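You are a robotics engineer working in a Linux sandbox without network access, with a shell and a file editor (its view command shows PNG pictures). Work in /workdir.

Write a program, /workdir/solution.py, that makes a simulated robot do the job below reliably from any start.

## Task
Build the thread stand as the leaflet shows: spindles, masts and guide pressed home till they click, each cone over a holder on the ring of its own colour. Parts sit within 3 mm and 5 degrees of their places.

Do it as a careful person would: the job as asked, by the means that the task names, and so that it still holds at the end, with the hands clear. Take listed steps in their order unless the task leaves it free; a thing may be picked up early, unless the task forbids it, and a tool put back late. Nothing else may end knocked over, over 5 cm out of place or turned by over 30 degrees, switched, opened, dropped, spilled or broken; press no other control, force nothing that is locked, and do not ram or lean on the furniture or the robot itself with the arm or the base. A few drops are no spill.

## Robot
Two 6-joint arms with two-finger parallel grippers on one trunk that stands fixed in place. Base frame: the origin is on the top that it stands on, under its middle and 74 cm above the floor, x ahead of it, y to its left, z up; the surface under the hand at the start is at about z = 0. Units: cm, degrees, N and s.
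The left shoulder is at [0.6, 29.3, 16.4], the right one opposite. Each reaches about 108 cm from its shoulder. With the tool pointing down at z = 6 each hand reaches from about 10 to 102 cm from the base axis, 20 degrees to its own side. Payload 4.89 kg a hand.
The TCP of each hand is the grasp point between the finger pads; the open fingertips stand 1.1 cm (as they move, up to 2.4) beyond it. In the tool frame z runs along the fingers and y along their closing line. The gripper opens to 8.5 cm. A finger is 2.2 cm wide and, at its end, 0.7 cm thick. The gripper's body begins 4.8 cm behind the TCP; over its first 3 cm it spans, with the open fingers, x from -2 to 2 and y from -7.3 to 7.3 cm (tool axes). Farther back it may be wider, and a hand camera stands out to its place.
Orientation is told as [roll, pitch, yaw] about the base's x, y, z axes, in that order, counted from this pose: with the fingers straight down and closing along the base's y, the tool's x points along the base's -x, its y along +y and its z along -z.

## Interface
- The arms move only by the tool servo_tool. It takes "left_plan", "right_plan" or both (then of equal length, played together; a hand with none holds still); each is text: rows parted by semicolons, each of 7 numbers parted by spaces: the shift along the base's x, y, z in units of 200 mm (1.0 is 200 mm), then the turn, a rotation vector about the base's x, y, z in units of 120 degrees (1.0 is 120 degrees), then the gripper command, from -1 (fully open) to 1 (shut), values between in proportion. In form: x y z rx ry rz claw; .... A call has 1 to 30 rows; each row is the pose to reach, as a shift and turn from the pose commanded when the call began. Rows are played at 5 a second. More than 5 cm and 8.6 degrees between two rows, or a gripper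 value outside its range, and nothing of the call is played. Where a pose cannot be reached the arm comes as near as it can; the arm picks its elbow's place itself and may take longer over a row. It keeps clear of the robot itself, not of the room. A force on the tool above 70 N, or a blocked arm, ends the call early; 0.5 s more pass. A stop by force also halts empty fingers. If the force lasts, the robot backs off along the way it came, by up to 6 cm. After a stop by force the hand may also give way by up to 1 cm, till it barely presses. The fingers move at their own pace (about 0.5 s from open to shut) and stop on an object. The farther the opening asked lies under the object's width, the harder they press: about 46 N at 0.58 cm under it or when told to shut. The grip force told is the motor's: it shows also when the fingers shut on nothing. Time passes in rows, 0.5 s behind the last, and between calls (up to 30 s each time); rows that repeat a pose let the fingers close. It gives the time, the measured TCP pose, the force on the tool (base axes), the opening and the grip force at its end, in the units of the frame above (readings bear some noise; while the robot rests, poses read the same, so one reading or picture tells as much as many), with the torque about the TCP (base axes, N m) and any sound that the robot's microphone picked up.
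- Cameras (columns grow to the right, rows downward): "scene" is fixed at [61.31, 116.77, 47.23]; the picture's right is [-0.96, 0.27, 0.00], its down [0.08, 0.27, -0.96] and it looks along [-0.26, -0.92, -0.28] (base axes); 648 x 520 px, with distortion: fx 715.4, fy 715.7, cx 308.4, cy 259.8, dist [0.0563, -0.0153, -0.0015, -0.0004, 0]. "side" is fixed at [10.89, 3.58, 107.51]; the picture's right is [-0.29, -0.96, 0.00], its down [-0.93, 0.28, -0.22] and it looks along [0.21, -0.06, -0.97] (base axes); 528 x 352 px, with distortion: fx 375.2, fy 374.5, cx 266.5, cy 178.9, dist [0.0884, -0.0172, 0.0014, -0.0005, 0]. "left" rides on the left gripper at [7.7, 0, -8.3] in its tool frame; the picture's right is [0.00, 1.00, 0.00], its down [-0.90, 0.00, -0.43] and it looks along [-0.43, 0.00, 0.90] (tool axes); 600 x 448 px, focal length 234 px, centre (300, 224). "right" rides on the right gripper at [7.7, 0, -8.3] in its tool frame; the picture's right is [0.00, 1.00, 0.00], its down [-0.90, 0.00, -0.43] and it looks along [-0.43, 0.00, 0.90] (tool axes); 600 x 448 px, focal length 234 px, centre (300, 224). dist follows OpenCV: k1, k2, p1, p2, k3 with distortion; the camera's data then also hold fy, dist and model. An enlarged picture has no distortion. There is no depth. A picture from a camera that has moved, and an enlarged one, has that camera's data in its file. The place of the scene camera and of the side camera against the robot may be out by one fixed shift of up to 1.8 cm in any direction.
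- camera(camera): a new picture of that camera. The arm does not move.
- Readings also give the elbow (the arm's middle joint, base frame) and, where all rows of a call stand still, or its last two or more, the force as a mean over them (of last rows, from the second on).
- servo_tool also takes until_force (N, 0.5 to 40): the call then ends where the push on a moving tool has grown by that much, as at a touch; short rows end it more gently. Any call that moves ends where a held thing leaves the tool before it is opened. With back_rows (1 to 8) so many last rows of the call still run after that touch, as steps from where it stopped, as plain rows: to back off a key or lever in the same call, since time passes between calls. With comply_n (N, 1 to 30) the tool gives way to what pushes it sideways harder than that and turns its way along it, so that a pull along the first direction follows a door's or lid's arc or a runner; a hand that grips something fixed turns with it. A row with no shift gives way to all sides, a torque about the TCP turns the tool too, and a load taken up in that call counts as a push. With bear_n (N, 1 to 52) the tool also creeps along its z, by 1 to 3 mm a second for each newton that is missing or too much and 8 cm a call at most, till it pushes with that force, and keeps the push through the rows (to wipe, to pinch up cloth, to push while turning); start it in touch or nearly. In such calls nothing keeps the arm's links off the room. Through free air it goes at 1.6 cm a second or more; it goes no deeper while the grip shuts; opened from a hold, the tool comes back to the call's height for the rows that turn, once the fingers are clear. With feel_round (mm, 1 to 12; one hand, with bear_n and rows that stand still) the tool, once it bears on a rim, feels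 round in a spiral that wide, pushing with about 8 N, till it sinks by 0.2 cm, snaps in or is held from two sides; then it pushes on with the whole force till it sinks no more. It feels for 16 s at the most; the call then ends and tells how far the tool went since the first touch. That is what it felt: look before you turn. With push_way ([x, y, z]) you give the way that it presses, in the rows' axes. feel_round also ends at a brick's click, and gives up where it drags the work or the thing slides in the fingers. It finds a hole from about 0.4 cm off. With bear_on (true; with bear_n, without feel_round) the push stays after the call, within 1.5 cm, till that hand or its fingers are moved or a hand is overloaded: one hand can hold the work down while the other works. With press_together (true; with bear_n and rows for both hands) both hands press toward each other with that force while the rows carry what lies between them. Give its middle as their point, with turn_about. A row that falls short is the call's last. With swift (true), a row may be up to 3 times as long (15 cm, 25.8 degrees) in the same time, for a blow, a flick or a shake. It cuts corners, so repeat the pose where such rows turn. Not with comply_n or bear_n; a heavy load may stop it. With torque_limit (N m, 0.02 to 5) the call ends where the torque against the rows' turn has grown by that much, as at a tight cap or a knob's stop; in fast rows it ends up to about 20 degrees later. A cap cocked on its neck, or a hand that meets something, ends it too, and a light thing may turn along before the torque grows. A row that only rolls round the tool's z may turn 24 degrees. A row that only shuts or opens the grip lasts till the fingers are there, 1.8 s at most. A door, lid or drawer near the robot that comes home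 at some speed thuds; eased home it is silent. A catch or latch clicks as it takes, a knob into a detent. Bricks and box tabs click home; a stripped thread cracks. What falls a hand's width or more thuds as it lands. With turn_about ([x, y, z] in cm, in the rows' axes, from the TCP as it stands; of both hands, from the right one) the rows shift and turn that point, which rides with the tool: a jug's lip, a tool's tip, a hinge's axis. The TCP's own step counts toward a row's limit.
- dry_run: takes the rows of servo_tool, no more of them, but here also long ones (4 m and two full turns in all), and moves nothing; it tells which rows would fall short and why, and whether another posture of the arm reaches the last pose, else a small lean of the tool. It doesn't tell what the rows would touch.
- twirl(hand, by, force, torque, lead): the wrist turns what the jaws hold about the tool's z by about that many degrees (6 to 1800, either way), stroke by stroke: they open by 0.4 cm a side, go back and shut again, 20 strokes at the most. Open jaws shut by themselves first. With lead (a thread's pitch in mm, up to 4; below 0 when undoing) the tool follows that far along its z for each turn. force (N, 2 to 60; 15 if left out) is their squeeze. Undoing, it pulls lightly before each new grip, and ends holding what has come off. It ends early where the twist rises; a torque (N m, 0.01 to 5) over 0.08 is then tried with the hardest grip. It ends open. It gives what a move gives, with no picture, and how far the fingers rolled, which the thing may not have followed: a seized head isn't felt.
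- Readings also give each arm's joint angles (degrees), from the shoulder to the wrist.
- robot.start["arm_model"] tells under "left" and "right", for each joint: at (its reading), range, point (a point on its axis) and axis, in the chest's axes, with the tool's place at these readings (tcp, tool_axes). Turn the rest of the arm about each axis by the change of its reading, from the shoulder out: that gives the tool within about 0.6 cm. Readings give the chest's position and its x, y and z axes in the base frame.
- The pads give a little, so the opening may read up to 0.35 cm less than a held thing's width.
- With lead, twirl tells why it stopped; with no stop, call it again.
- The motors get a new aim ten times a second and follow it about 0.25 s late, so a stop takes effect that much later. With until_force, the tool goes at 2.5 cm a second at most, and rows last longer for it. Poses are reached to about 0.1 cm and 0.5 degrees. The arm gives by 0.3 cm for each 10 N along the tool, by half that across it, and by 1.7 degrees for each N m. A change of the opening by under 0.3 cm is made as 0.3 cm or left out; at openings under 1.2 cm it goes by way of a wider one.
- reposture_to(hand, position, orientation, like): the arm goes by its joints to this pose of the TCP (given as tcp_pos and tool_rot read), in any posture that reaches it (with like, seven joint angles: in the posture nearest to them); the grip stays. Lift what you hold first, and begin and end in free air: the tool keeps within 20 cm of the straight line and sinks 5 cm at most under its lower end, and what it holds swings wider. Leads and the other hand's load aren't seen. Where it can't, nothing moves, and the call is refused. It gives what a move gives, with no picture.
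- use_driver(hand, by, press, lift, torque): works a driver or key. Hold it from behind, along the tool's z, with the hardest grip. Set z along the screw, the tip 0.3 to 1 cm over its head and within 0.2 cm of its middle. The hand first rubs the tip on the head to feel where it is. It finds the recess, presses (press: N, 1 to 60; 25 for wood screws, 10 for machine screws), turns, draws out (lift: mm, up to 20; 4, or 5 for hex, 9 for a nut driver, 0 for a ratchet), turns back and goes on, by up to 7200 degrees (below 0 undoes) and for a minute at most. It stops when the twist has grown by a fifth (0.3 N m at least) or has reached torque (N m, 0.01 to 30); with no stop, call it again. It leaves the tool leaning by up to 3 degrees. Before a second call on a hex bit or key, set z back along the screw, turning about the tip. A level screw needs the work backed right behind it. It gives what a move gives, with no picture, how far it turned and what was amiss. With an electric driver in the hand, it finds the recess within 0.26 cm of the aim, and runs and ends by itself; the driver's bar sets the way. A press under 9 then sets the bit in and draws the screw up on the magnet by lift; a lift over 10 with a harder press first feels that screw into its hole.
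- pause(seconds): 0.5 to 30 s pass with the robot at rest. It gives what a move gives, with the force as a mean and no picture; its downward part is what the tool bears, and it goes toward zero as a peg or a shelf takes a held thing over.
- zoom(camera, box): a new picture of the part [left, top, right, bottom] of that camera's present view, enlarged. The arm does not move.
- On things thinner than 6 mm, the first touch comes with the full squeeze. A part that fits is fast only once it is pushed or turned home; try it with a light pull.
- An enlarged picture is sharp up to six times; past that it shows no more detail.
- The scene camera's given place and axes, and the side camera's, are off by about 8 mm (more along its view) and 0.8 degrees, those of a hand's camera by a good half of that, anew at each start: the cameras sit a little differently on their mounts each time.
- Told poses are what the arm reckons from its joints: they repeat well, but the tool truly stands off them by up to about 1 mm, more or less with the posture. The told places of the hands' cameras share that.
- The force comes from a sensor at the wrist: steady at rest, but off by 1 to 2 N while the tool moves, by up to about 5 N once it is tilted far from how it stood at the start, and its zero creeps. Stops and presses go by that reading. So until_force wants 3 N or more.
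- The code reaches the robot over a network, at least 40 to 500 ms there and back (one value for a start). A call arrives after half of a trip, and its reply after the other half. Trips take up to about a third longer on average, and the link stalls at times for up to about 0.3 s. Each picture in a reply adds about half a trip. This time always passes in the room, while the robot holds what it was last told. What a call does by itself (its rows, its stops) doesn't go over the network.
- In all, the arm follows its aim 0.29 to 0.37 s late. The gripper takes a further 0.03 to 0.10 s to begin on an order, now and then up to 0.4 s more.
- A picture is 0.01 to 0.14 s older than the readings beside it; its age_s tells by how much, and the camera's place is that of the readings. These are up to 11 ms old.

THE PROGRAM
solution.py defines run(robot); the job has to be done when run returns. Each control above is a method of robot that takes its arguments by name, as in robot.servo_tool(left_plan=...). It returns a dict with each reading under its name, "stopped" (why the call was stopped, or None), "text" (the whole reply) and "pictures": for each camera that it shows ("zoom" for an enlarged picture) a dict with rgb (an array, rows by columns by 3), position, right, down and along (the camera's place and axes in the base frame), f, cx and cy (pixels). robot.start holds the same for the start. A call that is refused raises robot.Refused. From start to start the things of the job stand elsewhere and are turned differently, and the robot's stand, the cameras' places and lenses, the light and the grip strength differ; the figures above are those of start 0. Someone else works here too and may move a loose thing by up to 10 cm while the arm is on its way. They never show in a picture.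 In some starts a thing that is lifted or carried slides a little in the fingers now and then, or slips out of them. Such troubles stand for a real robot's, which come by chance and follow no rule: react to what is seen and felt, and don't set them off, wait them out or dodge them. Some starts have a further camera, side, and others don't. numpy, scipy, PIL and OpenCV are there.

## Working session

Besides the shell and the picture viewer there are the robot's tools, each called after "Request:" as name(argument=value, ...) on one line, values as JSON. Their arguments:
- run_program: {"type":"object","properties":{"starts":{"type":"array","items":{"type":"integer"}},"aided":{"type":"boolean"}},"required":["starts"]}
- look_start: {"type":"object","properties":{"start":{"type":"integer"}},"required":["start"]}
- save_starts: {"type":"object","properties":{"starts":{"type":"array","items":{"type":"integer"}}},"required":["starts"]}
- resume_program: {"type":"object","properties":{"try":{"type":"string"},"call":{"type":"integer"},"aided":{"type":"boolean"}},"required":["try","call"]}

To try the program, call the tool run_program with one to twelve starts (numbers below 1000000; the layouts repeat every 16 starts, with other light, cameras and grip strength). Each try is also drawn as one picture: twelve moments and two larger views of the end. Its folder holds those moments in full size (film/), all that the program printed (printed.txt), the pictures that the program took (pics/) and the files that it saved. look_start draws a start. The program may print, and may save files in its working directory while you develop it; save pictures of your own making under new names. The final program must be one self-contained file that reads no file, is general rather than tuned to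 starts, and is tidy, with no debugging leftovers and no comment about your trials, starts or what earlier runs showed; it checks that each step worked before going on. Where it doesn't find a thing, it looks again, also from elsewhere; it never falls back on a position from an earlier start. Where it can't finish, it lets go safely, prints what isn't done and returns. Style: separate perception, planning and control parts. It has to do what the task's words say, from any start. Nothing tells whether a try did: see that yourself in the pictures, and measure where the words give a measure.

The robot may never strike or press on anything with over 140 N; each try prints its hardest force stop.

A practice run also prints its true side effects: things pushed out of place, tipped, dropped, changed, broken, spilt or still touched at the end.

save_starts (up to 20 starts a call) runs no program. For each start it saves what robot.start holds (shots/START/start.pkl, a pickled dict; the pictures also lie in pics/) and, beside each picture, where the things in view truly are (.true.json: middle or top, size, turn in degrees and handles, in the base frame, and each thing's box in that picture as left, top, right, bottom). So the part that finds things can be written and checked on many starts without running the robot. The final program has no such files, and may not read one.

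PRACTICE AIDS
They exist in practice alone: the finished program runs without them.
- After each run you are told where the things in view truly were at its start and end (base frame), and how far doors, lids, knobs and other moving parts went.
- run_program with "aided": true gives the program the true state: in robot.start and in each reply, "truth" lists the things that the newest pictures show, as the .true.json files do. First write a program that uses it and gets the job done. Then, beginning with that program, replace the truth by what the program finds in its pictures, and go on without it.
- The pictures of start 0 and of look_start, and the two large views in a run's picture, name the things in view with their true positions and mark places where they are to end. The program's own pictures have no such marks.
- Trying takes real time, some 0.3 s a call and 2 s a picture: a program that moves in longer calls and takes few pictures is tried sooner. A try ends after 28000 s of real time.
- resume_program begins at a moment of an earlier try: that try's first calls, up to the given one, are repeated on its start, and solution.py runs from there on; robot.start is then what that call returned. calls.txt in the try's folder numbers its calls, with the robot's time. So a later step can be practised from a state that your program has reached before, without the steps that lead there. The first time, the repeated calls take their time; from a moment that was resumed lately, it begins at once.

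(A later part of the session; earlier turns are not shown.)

```bash
cd /workdir && cat src/c_perception.py
```

```text
# =============================================================================
# Perception
# =============================================================================

ARM_SCATTER = np.array([0.02, 0.02, 0.02, 0.06, 0.06, 0.06])   # of a told camera pose
MOUNT_SCATTER = np.array([0.5, 0.5, 0.7, 0.5, 0.5, 0.5])       # of a camera on its mount
RESTING = np.array([1.0, 1.0, 0.4, 8.0, 8.0, 8.0])             # doubt about a loose part
FLAT = np.array([1.0, 1.0, 0.05, 0.1, 0.1, 5.0])               # doubt about the base
SIDE_VIEW_SCATTER = np.array([0.2, 0.2, 0.2, 0.2, 0.2, 0.2])   # of one hand's camera against the other's
MAP_STEP = 0.2
MAP_POINTS = np.stack(np.meshgrid(np.arange(-8, 66, MAP_STEP), np.arange(-72, 66, MAP_STEP), [2.0],
                                  indexing="ij"), axis=-1)[:, :, 0]


class View:
    """A picture of a hand camera, with the camera's pose corrected for its mount."""

    def __init__(self, picture, mount, blockers=NO_BALLS):
        self.rgb = np.ascontiguousarray(picture["rgb"], np.uint8)
        self.size = np.array(self.rgb.shape[1::-1])
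        axes = np.column_stack([picture["right"], picture["down"], picture["along"]])
        self.told = make_pose(picture["position"], Rotation.from_matrix(axes).as_matrix())
        self.pose = self.told @ mount
        self.focal = picture["f"]
        self.centre = np.array([picture["cx"], picture["cy"]]) - 0.5
        self.blockers = blockers
        self._gradients = {}

    @property
    def eye(self):
        return self.pose[:3, 3]

    def depth(self, points):
        return np.maximum((points - self.eye) @ self.pose[:3, 2], 1e-3)

    def project(self, points):
        across = (points - self.eye) @ self.pose[:3, :2]
        return self.centre + self.focal * across / self.depth(points)[..., None]

    def frames(self, points):
        pixels = self.project(points)
        return ((pixels > 2) & (pixels < self.size - 3)).all(axis=-1)

    def sees(self, points):
        """Which points lie in the picture and behind none of the blocking balls."""
        rays = points - self.eye
        balls = self.blockers[:, :3] - self.eye
        along = unit(rays) @ balls.T
        nearest = np.clip(along, 3.0, norm(rays, axis=1)[:, None])
        miss = (balls ** 2).sum(axis=1) - 2 * nearest * along + nearest ** 2
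        return self.frames(points) & (miss > self.blockers[:, 3] ** 2).all(axis=1)

    def at_height(self, point, z):
        """The point at height z that lies on the same line of sight."""
        return self.eye + (point - self.eye) * (z - self.eye[2]) / (point[2] - self.eye[2])

    def box_round(self, points, margin):
        """The part of the picture, in its proportions, that holds these points and a margin."""
        pixels = np.clip(self.project(points), 0, self.size)
        low, high = pixels.min(axis=0), pixels.max(axis=0)
        needed = high - low + 2 * margin * self.focal / self.depth(points).mean()
        size = self.size * np.clip((needed / self.size).max(), 1 / 6, 1)
        corner = np.clip((low + high - size) / 2, 0, self.size - size)
        return [round(value) for value in (*corner, *(corner + size))]

    def gradients(self, step):
        """Colour gradients along columns and rows at this pixel step, and their noise."""
        if step not in self._gradients:
            image = cv2.GaussianBlur(16 * np.sqrt(self.rgb + np.float32(4)), (0, 0), 0.5 + 0.5 * step)
            du, dv = (cv2.Sobel(image, -1, k, 1 - k, scale=step / 8) for k in (1, 0))
            self._gradients[step] = du, dv, np.median(norm(du[::5, ::5], axis=2))
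        return self._gradients[step]

    def outline(self, shape, pose):
        """A shape's visible edges: points, pixels, outward normals in the picture, shades."""
        points, tangents, outward, shade = shape.edges(place(inv(pose), self.eye))
        pixels = self.project(place(pose, points))
        normals = unit(self.project(place(pose, points + 0.01 * tangents)) - pixels)[:, ::-1] * (1, -1)
        outward = self.project(place(pose, points + 0.01 * outward)) - pixels
        normals[(normals * outward).sum(axis=1) < 0] *= -1
        return place(pose, points), pixels, normals, shade


def sample(image, pixels):
    return cv2.remap(image, pixels.astype(np.float32), None, cv2.INTER_LINEAR,
                     borderMode=cv2.BORDER_REPLICATE)


def nearest_edges(view, pixels, normals, shade, step):
    """Offset (in steps) along each normal to the most likely edge, and that edge's weight."""
    offsets = np.arange(-7, 8)
    *gradients, noise = view.gradients(step)
    du, dv = (sample(g, pixels[:, None] + step * offsets[:, None] * normals[:, None]) for g in gradients)
    nu, nv = normals.T[:, :, None, None]
    across = du * nu + dv * nv
    strength = norm(across, axis=2)
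    floor = max(2.5 * noise, 0.5)
    usable = ((strength > floor) & (strength > 1.7 * norm(du * nv - dv * nu, axis=2))
              & (across.sum(axis=2) * shade[:, None] >= 0))
    before, here, after = strength[:, :-2], strength[:, 1:-1], strength[:, 2:]
    weights = (usable[:, 1:-1] & (here >= before) & (here > after)) * here / (here + 3 * floor)
    best = np.arange(len(pixels)), (weights * np.exp(-0.5 * (offsets[1:-1] / 4) ** 2)).argmax(axis=1)
    bend = np.minimum(before[best] - 2 * here[best] + after[best], -1e-6)
    peak = np.clip(0.5 * (before[best] - after[best]) / bend, -0.5, 0.5)
    return offsets[1:-1][best[1]] + peak, weights[best]


def evidence(shape, pose, view, pivot, reach):
    """What one view says about a twist of the pose: normal equations and edge support.

    Edges are sought up to `reach` from where the pose puts them. The support is the
    share of the edges in view that the picture shows in their place.
    """
    points, pixels, normals, shade = view.outline(shape, pose)
    seen = view.sees(points)
    if seen.sum() < 12:
        return np.zeros((6, 6)), np.zeros(6), 0.0
    points, pixels, normals, shade = points[seen], pixels[seen], normals[seen], shade[seen]
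    scale = view.focal / np.median(view.depth(points))
    step = 2 ** int(np.clip(round(np.log2(reach * scale / 6)), 0, 3))
    offsets, weights = nearest_edges(view, pixels, normals, shade, step)
    sideways = np.column_stack([view.focal * normals, -((pixels - view.centre) * normals).sum(axis=1)])
    by_shift = sideways @ view.pose[:3, :3].T / (step * view.depth(points)[:, None])
    jacobian = np.hstack([by_shift, np.radians(np.cross(points - pivot, by_shift))])
    tolerance = max(1.2, 0.02 * scale / step)
    support = ((weights > 0) & (abs(offsets) < tolerance)).mean()
    spread = max(tolerance, np.median(abs(offsets[weights > 0]))) if weights.any() else tolerance
    weights = 0.3 * weights / (spread ** 2 + offsets ** 2)
    matrix, vector = (jacobian.T * weights) @ jacobian, (jacobian.T * weights) @ offsets
    soften = inv(np.eye(6) + matrix * ARM_SCATTER ** 2)
    return soften @ matrix, soften @ vector, support


def fit(shape, views, guess, doubt, reach=0.5, frame=None, start=None):
    """Pose of a shape that best explains the views, and its support in the last one.

    `doubt` tells how far the guess may be off along and about the axes of `frame`
    (by default the base axes, at the shape's middle).
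    """
    if frame is None:
        frame = make_pose(place(guess, shape.corners.mean(axis=0)))
    pivot, axes = frame[:3, 3], np.kron(np.eye(2), frame[:3, :3])
    prior = axes @ np.diag(1 / np.square(doubt)) @ axes.T
    pose, support = guess if start is None else start, 0.0
    for share in (1, 1, 1, 0.5, 0.5, 0.25, 0.25, 0.1, 0.1, 0.1):
        matrix, vector = prior, -prior @ twist_between(guess, pose, pivot)
        for view in views:
            more_matrix, more_vector, support = evidence(shape, pose, view, pivot, max(share * reach, 0.1))
            matrix, vector = matrix + more_matrix, vector + more_vector
        pose = twisted(pose, np.linalg.solve(matrix, vector), pivot)
    return pose, support


def edge_directions(view, shrink):
    """Per pixel of the shrunk picture: edge direction (as a double angle) and brightness slope."""
    image = cv2.resize(16 * np.sqrt(view.rgb + np.float32(4)), None, fx=shrink, fy=shrink,
                       interpolation=cv2.INTER_AREA)
    du, dv = (cv2.Sobel(image, -1, k, 1 - k, scale=1 / 8) for k in (1, 0))
    terms = np.dstack([(du * du - dv * dv).sum(axis=2), (2 * du * dv).sum(axis=2),
                       du.sum(axis=2) / 3 ** 0.5, dv.sum(axis=2) / 3 ** 0.5])
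    energy = cv2.GaussianBlur((du * du + dv * dv).sum(axis=2), (0, 0), 1.2) + 12
    return cv2.GaussianBlur(terms, (0, 0), 0.8) / energy[..., None] ** np.float32([1, 1, 0.5, 0.5])


def match(shape, view, poses, slack, grain=0.12):
    """Slides each pose across the picture by up to `slack`; gives (score, pose), best first."""
    scale = view.focal / view.depth(place(poses[0], shape.corners.mean(axis=0)))
    shrink = min(1.0, 1 / (max(grain, slack / 20) * scale))
    span = int(np.ceil(slack * scale * shrink))
    directions = np.pad(edge_directions(view, shrink), ((span + 1,) * 2, (span + 1,) * 2, (0, 0)))
    windows = np.lib.stride_tricks.sliding_window_view(directions, (2 * span + 1,) * 2, axis=(0, 1))
    results = []
    for pose in poses:
        points, pixels, normals, shade = view.outline(shape, pose)
        inside = view.frames(points)
        if inside.sum() < 12:
            continue
        (nu, nv), shade = normals[inside].T, 0.6 * shade[inside]
        wanted = np.column_stack([(1 - shade) * (nu * nu - nv * nv), (1 - shade) * 2 * nu * nv,
                                  shade * nu, shade * nv]).astype(np.float32)
        columns, rows = ((pixels[inside] + 0.5) * shrink).astype(int).T
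        scores = np.tensordot(wanted, windows[rows + 1, columns + 1], 2) / len(points)
        row, column = np.unravel_index(scores.argmax(), scores.shape)
        shift = view.pose[:3, :2] @ (column - span, row - span) * view.depth(points).mean()
        results.append((scores.max(), shifted(pose, shift / (shrink * view.focal))))
    return sorted(results, key=lambda result: -result[0])


def resting_poses(kind, cue, view, spot):
    """Poses in which a thing rests on the bench with its cue in line with this spot."""
    poses = []
    for axes in cue.stances:
        anchor = cue.height * axes[:, 2]
        height = cue.floor + anchor[2] - (kind.shape.corners @ axes[2]).min()
        poses.append(make_pose(view.at_height(spot, height) - anchor, axes))
    return poses


def recognise(kind, cue, view, spot):
    """The best fit of this kind of thing to a spot in the view: pose and support.

    What is partly hidden gets less support, and a rod seen end on gets none.
    """
    shape, best = cue.in_cup or kind.shape, (None, 0.0)
    for _, pose in match(shape, view, resting_poses(kind, cue, view, spot), cue.slack)[:4]:
        middle = place(pose, kind.middle)
        rise = cue.floor - place(pose, kind.shape.corners)[:, 2].min()
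        pose = shifted(pose, view.at_height(middle, middle[2] + rise) - middle)
        pose, support = fit(shape, [view], pose, RESTING, reach=0.3)
        support *= min(1.0, view.sees(view.outline(shape, pose)[0]).mean() / 0.8)
        end_on = cue.in_cup and angle_between(unit(view.eye - middle), pose[:3, 2]) < 12
        if support > best[1] and not end_on:
            best = pose, support
    return best


def has_colour(rgb, colour):
    """Mask of the pixels that have the colour of that thread."""
    hue, saturation, value = cv2.split(cv2.cvtColor(rgb.astype(np.float32), cv2.COLOR_RGB2HSV))
    low, high = COLOUR_HUES[colour]
    least = {"red": 0.5, "yellow": 0.7, "green": 0.25, "blue": 0.35}[colour]
    return ((hue - low) % 360 < high - low) & (saturation > least) & (value > 20)


def peaks(view, strength, least, apart):
    """Bench points in plain view at which a map has a peak, the strongest first."""
    size = 2 * round(apart / MAP_STEP) + 1
    is_peak = (strength >= cv2.dilate(strength, np.ones((size, size)))) & (strength > least)
    points = MAP_POINTS[is_peak][np.argsort(-strength[is_peak])]
    return points[view.sees(points)]


def blurred(image, sigma):
    return cv2.GaussianBlur(image.astype(np.float32), (0, 0), sigma / MAP_STEP)


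def spots(view, kind, cue, colour=None):
    """Bench points in line with which the view may show such a thing."""
    inside = view.frames(MAP_POINTS)
    rgb = sample(view.rgb, np.clip(view.project(MAP_POINTS), -9, 9999))
    if kind is BASE:
        shares = [blurred(has_colour(rgb, name) & inside, 5.0) for name in COLOUR_HUES]
        return peaks(view, np.log(np.array(shares) + 0.002).mean(axis=0), -5.0, 6.0)
    if kind is CONE:
        return peaks(view, blurred(has_colour(rgb, colour) & inside, 2.2), 0.2, 3.0)
    tone = blurred(np.log(rgb + np.float32(12)) @ np.float32(cue.tone), 0.55 * cue.radius)
    shifts = np.round(circle(cue.surround / MAP_STEP, 0, count=12)[:, :2]).astype(int)
    around = np.sort([np.roll(tone, shift, axis=(0, 1)) for shift in shifts], axis=0)
    return peaks(view, tone - around[7:11].mean(axis=0), 0.1, 0.7 * cue.surround)


def colour_at(view, points):
    """The thread colour that most of these points show, if any."""
    points = points[view.sees(points)]
    if not len(points):
        return None
    rgb = sample(view.rgb, view.project(points)[None])
    hue, saturation, _ = cv2.split(cv2.cvtColor(rgb.astype(np.float32), cv2.COLOR_RGB2HSV))
    shares = {name: (((hue - low) % 360 < high - low) & (saturation > 0.2)).mean()
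              for name, (low, high) in COLOUR_HUES.items()}
    best = max(shares, key=shares.get)
    return best if shares[best] > 0.3 else None


def ring_colours(view, base_pose):
    return [colour_at(view, place(base_pose, circle(2.2, PLATE_TOP, centre))) for centre in RING_CENTRES]


def calibrate(views, base_pose):
    """The camera's offset on its mount and the base's pose, from views of the bare base."""
    prior = np.diag(1 / np.square(np.concatenate([FLAT, MOUNT_SCATTER])))
    sightings = [inv(view.pose) @ fit(BASE.shape, [view], base_pose, RESTING, reach=1.2)[0] for view in views]
    flat = levelled(base_pose)
    pivot = flat[:3, 3]
    weights = [evidence(BASE.shape, view.pose @ seen, view, pivot, 0.1) for view, seen in zip(views, sightings)]
    state = np.zeros(12)
    for _ in range(4):
        base_pose, mount = twisted(flat, state[:6], pivot), make_pose(state[6:9], turn(state[9:]))
        matrix, vector = prior, -prior @ state
        for view, seen, (weight, _, support) in zip(views, sightings, weights):
            if support > 0.5:
                axes = view.told[:3, :3]
                by_mount = np.kron(np.eye(2), axes)
                by_mount[:3, 3:] = np.radians(np.cross(axes.T, pivot - view.eye).T)
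                jacobian = np.hstack([np.eye(6), -by_mount])
                misfit = twist_between(base_pose, view.told @ mount @ seen, pivot)
                matrix, vector = matrix + jacobian.T @ weight @ jacobian, vector + jacobian.T @ weight @ misfit
        state += np.linalg.solve(matrix, vector)
    return mount, base_pose, sum(support > 0.5 for _, _, support in weights)
```

```bash
cd /workdir && cat src/d_planning.py
```

```text
# =============================================================================
# Planning
# =============================================================================

UPPER_ARM, FOREARM, WRIST_LINK, WRIST_OFFSET, HAND_LENGTH = 42.5, 39.2, 10.0, 13.4, 24.2
WIDE_OPEN = 8.5
CAMERA_PLACE = np.array([7.7, 0, -8.3])
PAD_HALF_LENGTH, PAD_HALF_WIDTH = 1.9, 1.1
POST = np.vstack([[(1, y, z, 5.5) for y, z in product((-1.5, 1.5), (2, 8))],
                  ball_chain((-1.5, 0, 12), (-20, 0, 66), 3.5, 14)])
CRUISE_HEIGHT = 12.5   # nothing swings lower, since a cone may have been set down in the way
HOVER = 3.0            # a part is measured this far over the mouth of its seat
LIFT = 2.5             # a part is first lifted straight up by this much, out of its cup
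ROW_SHIFT, ROW_TURN = 4.0, 7.2

# The room round the rack, from the middle of its row of spindles.
TO_SIDE_WALL, TO_BACK_WALL, TO_EASEL, TO_EASEL_END, EASEL_TOP = 32.0, 39.5, 19.3, 50.5, 26.5
EASEL_NORMAL = unit(np.array([-26.0, 0, 16.7]))
TIGHTEST_ROOM = make_pose((29.5, -24.5, 0))   # the arms keep to this until the rack has been seen


def hand_axes(yaw, pitch=0.0):
    return turn(UP, yaw) @ turn(LEFT, pitch) @ TOOL_DOWN


def fingertip(opening):
    """How far the fingertips stand beyond the TCP."""
    return np.sqrt(5.7 ** 2 - (opening / 2 - 0.6) ** 2) - 3.3


def pad_balls(opening):
    return np.array([(x, side * (opening / 2 + 0.7), fingertip(opening) - back, 0.75)
                     for x, side, back in product((-0.5, 0.5), (-1, 1), (0.6, 1.5, 2.4, 3.3))])


def body_balls(opening):
    half = np.array([(0, 1.8 + 0.5 * opening, fingertip(opening) - 5.1, 1.6), (0, 3 + 0.3 * opening, -5, 1.9),
                     (0, 4.2 + 0.12 * opening, -7, 2.2), (0, 1.5, -7, 2.3), (0, 4, -9.5, 2.5),
                     (8.3, 0.8, -10.3, 2.6), (5.5, 1, -12.5, 2.2), (-4.2, 0.8, -11, 2.4)])
    return np.vstack([half, half * (1, -1, 1, 1), ball_chain(-11.5 * UP, -26.5 * UP, 4.4, 5)])


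class Arm:
    """Geometry of the left (side 1) or right (side -1) arm.

    A posture holds its heading, the wrist's reach, the TCP's height and the three wrist angles.
    """

    def __init__(self, side):
        self.side = side
        self.shoulder = np.array([6.0, 42.0 * side, 16.4])

    def posture(self, tool):
        x, y, _ = place(tool, -HAND_LENGTH * UP) - self.shoulder
        reach = np.sqrt(max(x * x + y * y - WRIST_OFFSET ** 2, 0))
        heading = np.degrees(np.arctan2(y, x) + np.arctan2(self.side * WRIST_OFFSET, reach))
        axes = turn(UP, -heading) @ tool[:3, :3] @ TOOL_DOWN
        angles = np.arctan2([axes[0, 2], -axes[1, 2], axes[1, 0]], [axes[2, 2], norm(axes[1, :2]), axes[1, 1]])
        return np.array([heading, reach, tool[2, 3], *np.degrees(angles)])

    def tool(self, posture):
        heading, reach, height, pitch, bank, roll = posture
        axes = turn(UP, heading) @ turn(LEFT, pitch) @ turn(AHEAD, bank) @ hand_axes(roll)
        wrist = self.shoulder + turn(UP, heading) @ (reach, -self.side * WRIST_OFFSET, 0)
        return make_pose([*(wrist + HAND_LENGTH * axes[:, 2])[:2], height], axes)

    def links(self, tool):
        """Balls of the arm up to the forearm, balls of the wrist, and whether the joints allow it."""
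        heading, reach, _, pitch, bank, roll = self.posture(tool)
        frame = make_pose(self.shoulder, turn(UP, heading))
        inward = -self.side * LEFT
        wrist = place(inv(frame) @ tool, -HAND_LENGTH * UP)
        end = wrist - WRIST_LINK * turn(LEFT, pitch)[:, 0] - WRIST_OFFSET * inward
        bend = np.arccos(np.clip((end @ end - UPPER_ARM ** 2 - FOREARM ** 2) / (2 * UPPER_ARM * FOREARM), -1, 1))
        lift = np.arctan2(end[0], end[2]) - np.arctan2(FOREARM * np.sin(bend), UPPER_ARM + FOREARM * np.cos(bend))
        lift, bend = np.degrees([lift, bend])
        elbow = UPPER_ARM * turn(LEFT, lift)[:, 2]
        allowed = (reach > 8 and 15 < bend < 161 and lift > -85 and -55 < lift + bend - pitch < 260
                   and abs(bank) < 66 and abs(roll) < 171 and abs(heading) < 130)
        arm = np.vstack([axis_balls((-15, 7.6)), ball_chain(-10 * UP, 1.5 * UP, 6.3, 4),
                         ball_chain(4 * inward, 15.8 * inward, 6.3, 4),
                         ball_chain(13.8 * inward, elbow + 13.8 * inward, 5.4, 10),
                         ball_chain(elbow + 1.5 * inward, elbow + 15 * inward, 6.1, 4),
                         ball_chain(elbow + 0.7 * inward, end + 0.7 * inward, 4.3, 10)])
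        joints = np.vstack([ball_chain(end - 1.3 * inward, end + WRIST_OFFSET * inward, 4.4, 5),
                            ball_chain(end + WRIST_OFFSET * inward, wrist, 4.8, 3)])
        return place_balls(frame, arm), place_balls(frame, joints), allowed

    def balls(self, tool, opening):
        hand = np.vstack([pad_balls(opening), body_balls(opening)])
        return np.vstack([*self.links(tool)[:2], place_balls(tool, hand)])

    def swing(self, start, goal):
        """Poses that lead round the arm's own column from one pose to another."""
        first, last = self.posture(start), self.posture(goal)
        return in_rows(lambda share: self.tool(first + share * (last - first)), ROW_SHIFT)


def in_rows(pose_at, step):
    """Poses along a path, near enough to each other to be played as rows."""
    probes = [pose_at(share) for share in np.linspace(0, 1, 7)]
    twists = np.array([twist_between(a, b, a[:3, 3]) for a, b in zip(probes, probes[1:])])
    count = 1 + int(6 * max(norm(twists[:, :3], axis=1).max() / step, norm(twists[:, 3:], axis=1).max() / ROW_TURN))
    return [pose_at((k + 1) / count) for k in range(count)]


def straight(start, goal, step=ROW_SHIFT):
    twist = twist_between(start, goal, start[:3, 3])
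    return in_rows(lambda share: twisted(start, share * twist, start[:3, 3]), step)


@dataclass(eq=False)
class Seat:
    """A place on the stand for one part."""
    kind: Kind
    offset: np.ndarray
    colour: str = None
    filled: bool = False

    def takes(self, part):
        return part.kind is self.kind and part.colour in (None, self.colour)

    def __str__(self):
        return self.kind.name + (f" on the {self.colour} ring" if self.colour else "")


class Bench:
    """What is known of the stand, the loose parts and the room."""

    def __init__(self):
        self.base = None
        self.seats = []
        self.loose = []
        self.rack = TIGHTEST_ROOM

    def lay_out_seats(self, ring_colours):
        for kind in LEAFLET_ORDER:
            places = zip(RING_CENTRES, ring_colours) if kind in ON_RINGS else [(np.zeros(3), None)]
            self.seats += [Seat(kind, centre + kind.home * UP, colour) for centre, colour in places]

    def seated(self, seat):
        return Part(seat.kind, self.base @ make_pose(seat.offset), seat.colour if seat.kind is CONE else None)

    def stand_shape(self):
        """The stand as built so far. Parts that sit with play only hide what lies behind them."""
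        shape = Shape().join(BASE.shape, np.eye(4))
        for seat in self.seats:
            if seat.filled:
                shape.join(seat.kind.shape, make_pose(seat.offset), with_edges=seat.kind.clicks)
        return shape

    def loose_balls(self, but=None):
        return np.vstack([NO_BALLS] + [part.balls for part in self.loose if part is not but])

    def part_balls(self, but=None):
        return np.vstack([self.loose_balls(but)] + [self.seated(seat).balls for seat in self.seats if seat.filled])

    def balls(self, but=None):
        base = NO_BALLS if self.base is None else place_balls(self.base, BASE.balls)
        return np.vstack([base, self.part_balls(but)])

    def locate_rack(self):
        """Places the room by the row of spindles, once all of them have been seen standing in it."""
        feet = np.array([part.pose[:3, 3] for part in self.loose if part.kind is SPINDLE]).reshape(-1, 3)
        if len(feet) == len(RING_CENTRES) and np.ptp(feet[:, 0]) < 3:
            yaw = -np.degrees(np.polyfit(feet[:, 1], feet[:, 0], 1)[0])
            self.rack = make_pose(feet.mean(axis=0) * (1, 1, 0), turn(UP, yaw))

    def missing(self):
        """Kinds and colours of the parts that are needed but not known, the most striking first."""
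        needed = Counter((seat.kind, self.seated(seat).colour) for seat in self.seats if not seat.filled)
        known = Counter((part.kind, part.colour) for part in self.loose)
        return sorted(needed - known, key=lambda wanted: SEARCH_ORDER.index(wanted[0]))


def room_gaps(rack, balls):
    """Free space between each ball and the walls and the leaflet's easel."""
    points = place(inv(rack), balls[:, :3])
    x, y, z = points.T
    easel = np.max([(points - TO_EASEL * AHEAD) @ EASEL_NORMAL, y - TO_EASEL_END, z - EASEL_TOP], axis=0)
    return np.min([y + TO_SIDE_WALL, TO_BACK_WALL - x, easel], axis=0) - balls[:, 3]


@dataclass
class Space:
    """The free space of one arm."""
    arm: Arm
    things: np.ndarray
    other_arm: np.ndarray
    rack: np.ndarray

    def clearance(self, tool, opening, load=NO_BALLS):
        """Least free space round the arm at this pose, less a margin from walls and from the robot."""
        arm, wrist, allowed = self.arm.links(tool)
        if not allowed:
            return -np.inf
        body = place_balls(tool, body_balls(opening))
        hand = np.vstack([body, place_balls(tool, np.vstack([pad_balls(opening), load]))])
        whole = np.vstack([arm, wrist, hand])
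        floor = min((balls[:, 2] - balls[:, 3]).min() for balls in (body, wrist))
        return min(gap(whole[5:], self.things), gap(whole, self.other_arm) - 2.0, gap(whole, POST) - 1.0,
                   gap(hand, arm) - 0.7, room_gaps(self.rack, whole).min() - 0.7, floor - 0.8)

    def is_clear(self, poses, opening, load, least):
        return all(self.clearance(pose, opening, load) >= least for pose in poses)

    def way_up(self, pose, opening, load, height):
        """The end of a clear straight way that brings hand and load to this height, or None."""
        balls = place_balls(pose, np.vstack([pad_balls(opening), body_balls(opening), load]))
        rise = max(0.0, height - (balls[:, 2] - balls[:, 3]).min())
        least = min(0.2, self.clearance(pose, opening, load) - 0.4)
        outward = turn(UP, self.arm.posture(pose)[0])[:, 0]
        for way in (UP, UP - 2 * pose[:3, 2], 2 * UP + outward, UP + outward, UP + 2 * outward):
            top = shifted(pose, way * rise / way[2])
            if self.is_clear(straight(pose, top, 1.5), opening, load, least):
                return top
        return None

    def route(self, start, goal, opening, load=NO_BALLS):
        """Legs of a clear way (up, across and down), or None."""
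        if self.clearance(goal, opening, load) < 0:
            return None
        hand = np.vstack([pad_balls(opening), body_balls(opening), load])
        for height in CRUISE_HEIGHT + np.array([0, 4, 8, 13, 18, 24]):
            out, over = (self.way_up(pose, opening, load, height) for pose in (start, goal))
            if out is None or over is None:
                return None
            across = self.arm.swing(out, over)
            least = min(0.5, *(self.clearance(pose, opening, load) - 0.3 for pose in (out, over)))
            if (all(gap(place_balls(pose, hand), self.things) > 2.0 for pose in across)
                    and self.is_clear(across, opening, load, least)):
                return [straight(start, out, 3.0), across, straight(over, goal, 3.0)]
        return None


def tightness(clearance):
    """Cost of a pose that leaves little room."""
    return np.inf if clearance < 0.05 else 30 / min(clearance + 0.2, 2.0) - 15


def plumbed(part):
    """The part's pose, set upright if it nearly is."""
    axis = part.pose[:3, 2]
    if angle_between(axis, UP) > 6:
        return part.pose
    twist = np.concatenate([np.zeros(3), np.degrees(np.cross(axis, UP))])
    return twisted(part.pose, twist, place(part.pose, part.kind.grip * UP))


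def spins(kind):
    return range(0, 360, 15 if kind.is_round else 90)


def grip_pose(kind, lean):
    """Pose of the tool in the frame of a part that it grips, leaning about its closing line."""
    axes = hand_axes(0, lean)
    pads = kind.grip + PAD_HALF_LENGTH * abs(axes[2, 2]) + 0.9 * abs(axes[2, 0])
    return make_pose(pads * UP + (PAD_HALF_LENGTH - fingertip(kind.width)) * axes[:, 2], axes)


def grasps(part, lean):
    """Tool poses round the part's axis that grip it from above, clear of the bench."""
    kind, pose = part.kind, plumbed(part)
    level = np.degrees(np.arctan2(pose[2, 1], pose[2, 0])) if kind.is_round else 0
    tips = [(x * PAD_HALF_WIDTH, y * (kind.gape / 2 + 0.7), fingertip(kind.width))
            for x, y in product((-1, 1), repeat=2)]
    tools = [pose @ make_pose(axes=turn(UP, level + spin)) @ grip_pose(kind, lean) for spin in spins(kind)]
    return [shifted(tool, max(0.0, part.corners[:, 2].min() + 0.1 - place(tool, tips)[:, 2].min()) * UP)
            for tool in tools if tool[2, 2] < -0.25 and abs(tool[2, 1]) < 0.3]


def stand_off(part, tool):
    """The pose back along the tool's axis at which the fingertips are well clear of the part."""
    depth = min(fingertip(part.kind.width) - place(inv(tool), part.corners)[:, 2].min(), 5.0)
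    return shifted(tool, -(depth + 2.5) * tool[:3, 2])


def over_seat(kind, tool, height=HOVER):
    """The pose that holds a part this far over the mouth of its seat, from the one that seats it."""
    return shifted(tool, (kind.mouth - kind.home + height) * UP)


def seatings(space, seated, in_hand):
    """(cost, tool pose) for each way to hold a part on its seat, the best first."""
    kind, options = seated.kind, []
    for spin in spins(kind):
        tool = seated.pose @ make_pose(axes=turn(UP, spin)) @ inv(in_hand)
        room = min(space.clearance(pose, kind.gape) for pose in (tool, over_seat(kind, tool)))
        options.append((tightness(room) + 4 * (1 + tool[0, 0]), tool))
    return sorted((option for option in options if option[0] < np.inf), key=lambda option: option[0])


def nearest_seating(seated, tool, in_hand):
    """The tool pose that seats a held part with the least turn about its axis."""
    axes = inv(seated.pose) @ tool @ in_hand
    spin = np.degrees(np.arctan2(axes[1, 0] - axes[0, 1], axes[0, 0] + axes[1, 1]))
    spin = spin if seated.kind.is_round else 90 * round(spin / 90)
    return seated.pose @ make_pose(axes=turn(UP, spin)) @ inv(in_hand)


def grasp_options(space, part, seated):
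    """Yields (cost, tool pose) for the grasps with which an arm can take and seat a part, the best first."""
    options = []
    for lean in (0, -15, 15, -25, 25, -35, 35, -45, 45, -55, 55, -65, 65, -75, 75, -90, 90):
        while options and options[0][0] < abs(lean):
            yield options.pop(0)
        tools = grasps(part, lean)
        ways_to_seat = tools and seatings(space, seated, inv(grip_pose(part.kind, lean)))
        for tool in tools if ways_to_seat else []:
            room = min(space.clearance(pose, part.kind.gape) for pose in [tool, *straight(tool, stand_off(part, tool))])
            _, reach, *_, roll = space.arm.posture(tool)
            strain = abs(lean) + 0.06 * abs(roll) + 0.1 * abs(reach - 35) + 60 * abs(tool[2, 1])
            if tightness(room) < np.inf:
                options.append((strain + tightness(room) + ways_to_seat[0][0], tool))
        options.sort(key=lambda option: option[0])
    yield from options


def best_grasp(space, start, part, seated, failed):
    """Cost and tool pose of the best grasp that has a way in and out and is unlike the failed ones."""
    for cost, tool in grasp_options(space, part, seated):
        load = place_balls(inv(tool) @ part.pose, part.kind.balls)
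        if (not any(is_near(tool, other, 3.0, 25.0) for other in failed)
                and space.way_up(shifted(tool, LIFT * UP), part.kind.width, load, CRUISE_HEIGHT + 4) is not None
                and space.route(start, stand_off(part, tool), part.kind.gape)):
            return cost, tool
    return np.inf, None


def viewing_pose(target, height, yaw, pitch):
    """Tool pose at this height from which the hand's camera has a point in the clear."""
    axes = hand_axes(yaw, pitch)
    eye, sight = axes @ CAMERA_PLACE, axes @ (-0.3, 0, 1)
    return make_pose(target - eye - sight * (target[2] - height - eye[2]) / sight[2], axes)


def calibration_poses(arm, base):
    return [viewing_pose(base[:3, 3], 20, yaw * arm.side, pitch)
            for yaw, pitch in ((-115, -15), (-55, 25), (10, -15), (80, 10))]


def lookouts(arm):
    """Poses from which a hand looks over its side of the bench, the most telling first."""
    return [viewing_pose(np.array([x, y * arm.side, 0]), height, yaw * arm.side, pitch)
            for x, y, height, yaw, pitch in ((28, 29, 29, 0, 5), (16, 26, 28, -45, 30), (44, 14, 30, -20, 20),
                                             (22, 40, 26, -10, 30), (46, 36, 28, 0, 25), (16, 8, 28, -30, 30))]


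def watch_poses(arm, base):
    """Poses from which an idle hand watches the stand from its own side, the best first."""
    x, y, _ = np.zeros(3) if base is None else base[:3, 3]
    return [make_pose((max(x, 35), y + arm.side * distance, 35), hand_axes(-90 * arm.side, -15))
            for distance in (34, 31, 28, 25, 22)]
```

```bash
cd /workdir && cat src/e_control.py
```

```text
# =============================================================================
# Control
# =============================================================================

ROWS_PER_CALL = 15
SIDE_STIFFNESS = 60.0   # N for each cm that the arm gives sideways
STILL = np.zeros(6)


class Setback(Exception):
    """A step has not worked."""


class Link:
    """The robot's controls, its latest readings and the clicks that it has heard."""

    def __init__(self, robot):
        self.robot = robot
        self.readings = robot.start
        self.clicks = 0

    def call(self, control, **arguments):
        try:
            reply = getattr(self.robot, control)(**arguments)
        except self.robot.Refused as refusal:
            raise Setback(f"the robot refused a call ({refusal})") from refusal
        self.readings = {**self.readings, **reply}
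        self.clicks += any(word in str(reply.get("heard")) for word in ("snap", "click"))
        return reply


class Hand:
    """Moves one arm, works its fingers and takes pictures with its camera."""

    def __init__(self, link, name):
        self.link, self.name = link, name
        self.arm = Arm(1 if name == "left" else -1)
        self.mount = np.eye(4)
        self.finder = View(link.readings["pictures"][name], self.mount)
        self.camera = inv(self.pose) @ self.finder.told
        self.asked_opening = self.opening
        self.held = None   # the part in the fingers, with its pose in the tool frame

    def _read(self, what):
        return np.array(self.link.readings[f"{self.name}_{what}"], float)

    @property
    def pose(self):
        axes = Rotation.from_euler("xyz", self._read("tool_rot"), degrees=True).as_matrix()
        return make_pose(self._read("tcp_pos"), axes @ TOOL_DOWN)

    @property
    def force(self):
        return self._read("force")

    @property
    def opening(self):
        return float(np.clip(self._read("opening"), 0, WIDE_OPEN))

    @property
    def balls(self):
        return self.arm.balls(self.pose, self.opening)

    @property
    def load(self):
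        return self.held.balls if self.held else NO_BALLS

    def box_round(self, points, margin):
        self.finder.pose = self.pose @ self.camera @ self.mount
        return self.finder.box_round(points, margin)

    def picture(self, box=None):
        if box is None:
            return View(self.link.call("camera", camera=self.name)["pictures"][self.name], self.mount)
        return View(self.link.call("zoom", camera=self.name, box=box)["pictures"]["zoom"], self.mount)

    def play(self, twists, **options):
        """Plays rows, each a twist from the present pose; tells why they were stopped, if they were."""
        claw = 1 - 2 * self.asked_opening / WIDE_OPEN
        rows = (" ".join(f"{value:.5f}" for value in (*twist[:3] / 20, *twist[3:] / 120, claw)) for twist in twists)
        stopped = self.link.call("servo_tool", **{f"{self.name}_plan": ";".join(rows)}, **options)["stopped"]
        if self.held and self.opening < 0.5 * self.held.kind.width:
            self.held = None
            raise Setback("the part has slipped from the fingers")
        return stopped

    def follow(self, poses, **options):
        for first in range(0, len(poses), ROWS_PER_CALL):
            start = self.pose
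            stopped = self.play([twist_between(start, pose, start[:3, 3])
                                 for pose in poses[first:first + ROWS_PER_CALL]], **options)
            if stopped:
                return stopped
        return None

    def go(self, poses):
        """Follows poses through free air."""
        if not is_near(self.pose, poses[-1], 0.05, 0.2):
            stopped = self.follow(poses)
            if stopped or not is_near(self.pose, poses[-1], 0.6, 2.5):
                raise Setback(stopped or f"the {self.name} arm fell short of a pose")

    def go_straight(self, goal):
        self.go(straight(self.pose, goal, 1.5))

    def feel_toward(self, goal, force, step=0.4):
        """Goes toward a pose till it meets this force; tells whether it has met it."""
        return bool(self.follow(straight(self.pose, goal, step), until_force=force))

    def feel_for_hole(self):
        self.play([STILL] * 3, bear_n=10, feel_round=5, push_way=[0, 0, -1])

    def give_way(self, force):
        """Shifts sideways by as much as this force has bent the arm."""
        self.play([np.concatenate([force[:2] / SIDE_STIFFNESS, np.zeros(4)])])

    def bear_down(self, force):
        self.play([STILL] * 8, bear_n=force)

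    def set_opening(self, opening):
        if opening != self.asked_opening:
            self.asked_opening = opening
            self.play([STILL] * 3)

    def grip(self, part):
        self.set_opening(0.0)
        if abs(self.opening - part.kind.width) > 0.3 + 0.12 * part.kind.width:
            opening = self.opening
            self.set_opening(part.kind.gape)
            raise Setback(f"the fingers shut to {opening:.1f} cm, which is not its width")
        self.held = Part(part.kind, inv(self.pose) @ part.pose, part.colour)

    def release(self):
        kind, self.held = self.held.kind, None
        self.set_opening(kind.gape)


class Rig:
    """Both hands at the bench: moves them clear of all that is known, and looks through them."""

    def __init__(self, robot):
        self.link = Link(robot)
        self.hands = [Hand(self.link, "right"), Hand(self.link, "left")]
        self.bench = Bench()

    def other(self, hand):
        return self.hands[hand is self.hands[0]]

    def space(self, hand, but=None):
        return Space(hand.arm, self.bench.balls(but), self.other(hand).balls, self.bench.rack)

    def travel(self, hand, goals):
        """Goes to the first of these poses to which there is a clear way; tells whether there was one."""
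        for goal in goals:
            legs = self.space(hand).route(hand.pose, goal, hand.opening, hand.load)
            if legs:
                for leg in legs:
                    hand.go(leg)
                return True
        return False

    def park(self, hand):
        goals = watch_poses(hand.arm, self.bench.base)
        return is_near(hand.pose, goals[0], 1.0, 2.0) or self.travel(hand, goals)

    def look(self, hand, box, hidden_by):
        view = hand.picture(box)
        view.blockers = np.vstack([hidden_by, hand.balls, self.other(hand).balls, POST])
        return view

    def look_at(self, hand, points, margin, hidden_by):
        return self.look(hand, hand.box_round(points, margin), hidden_by)
```

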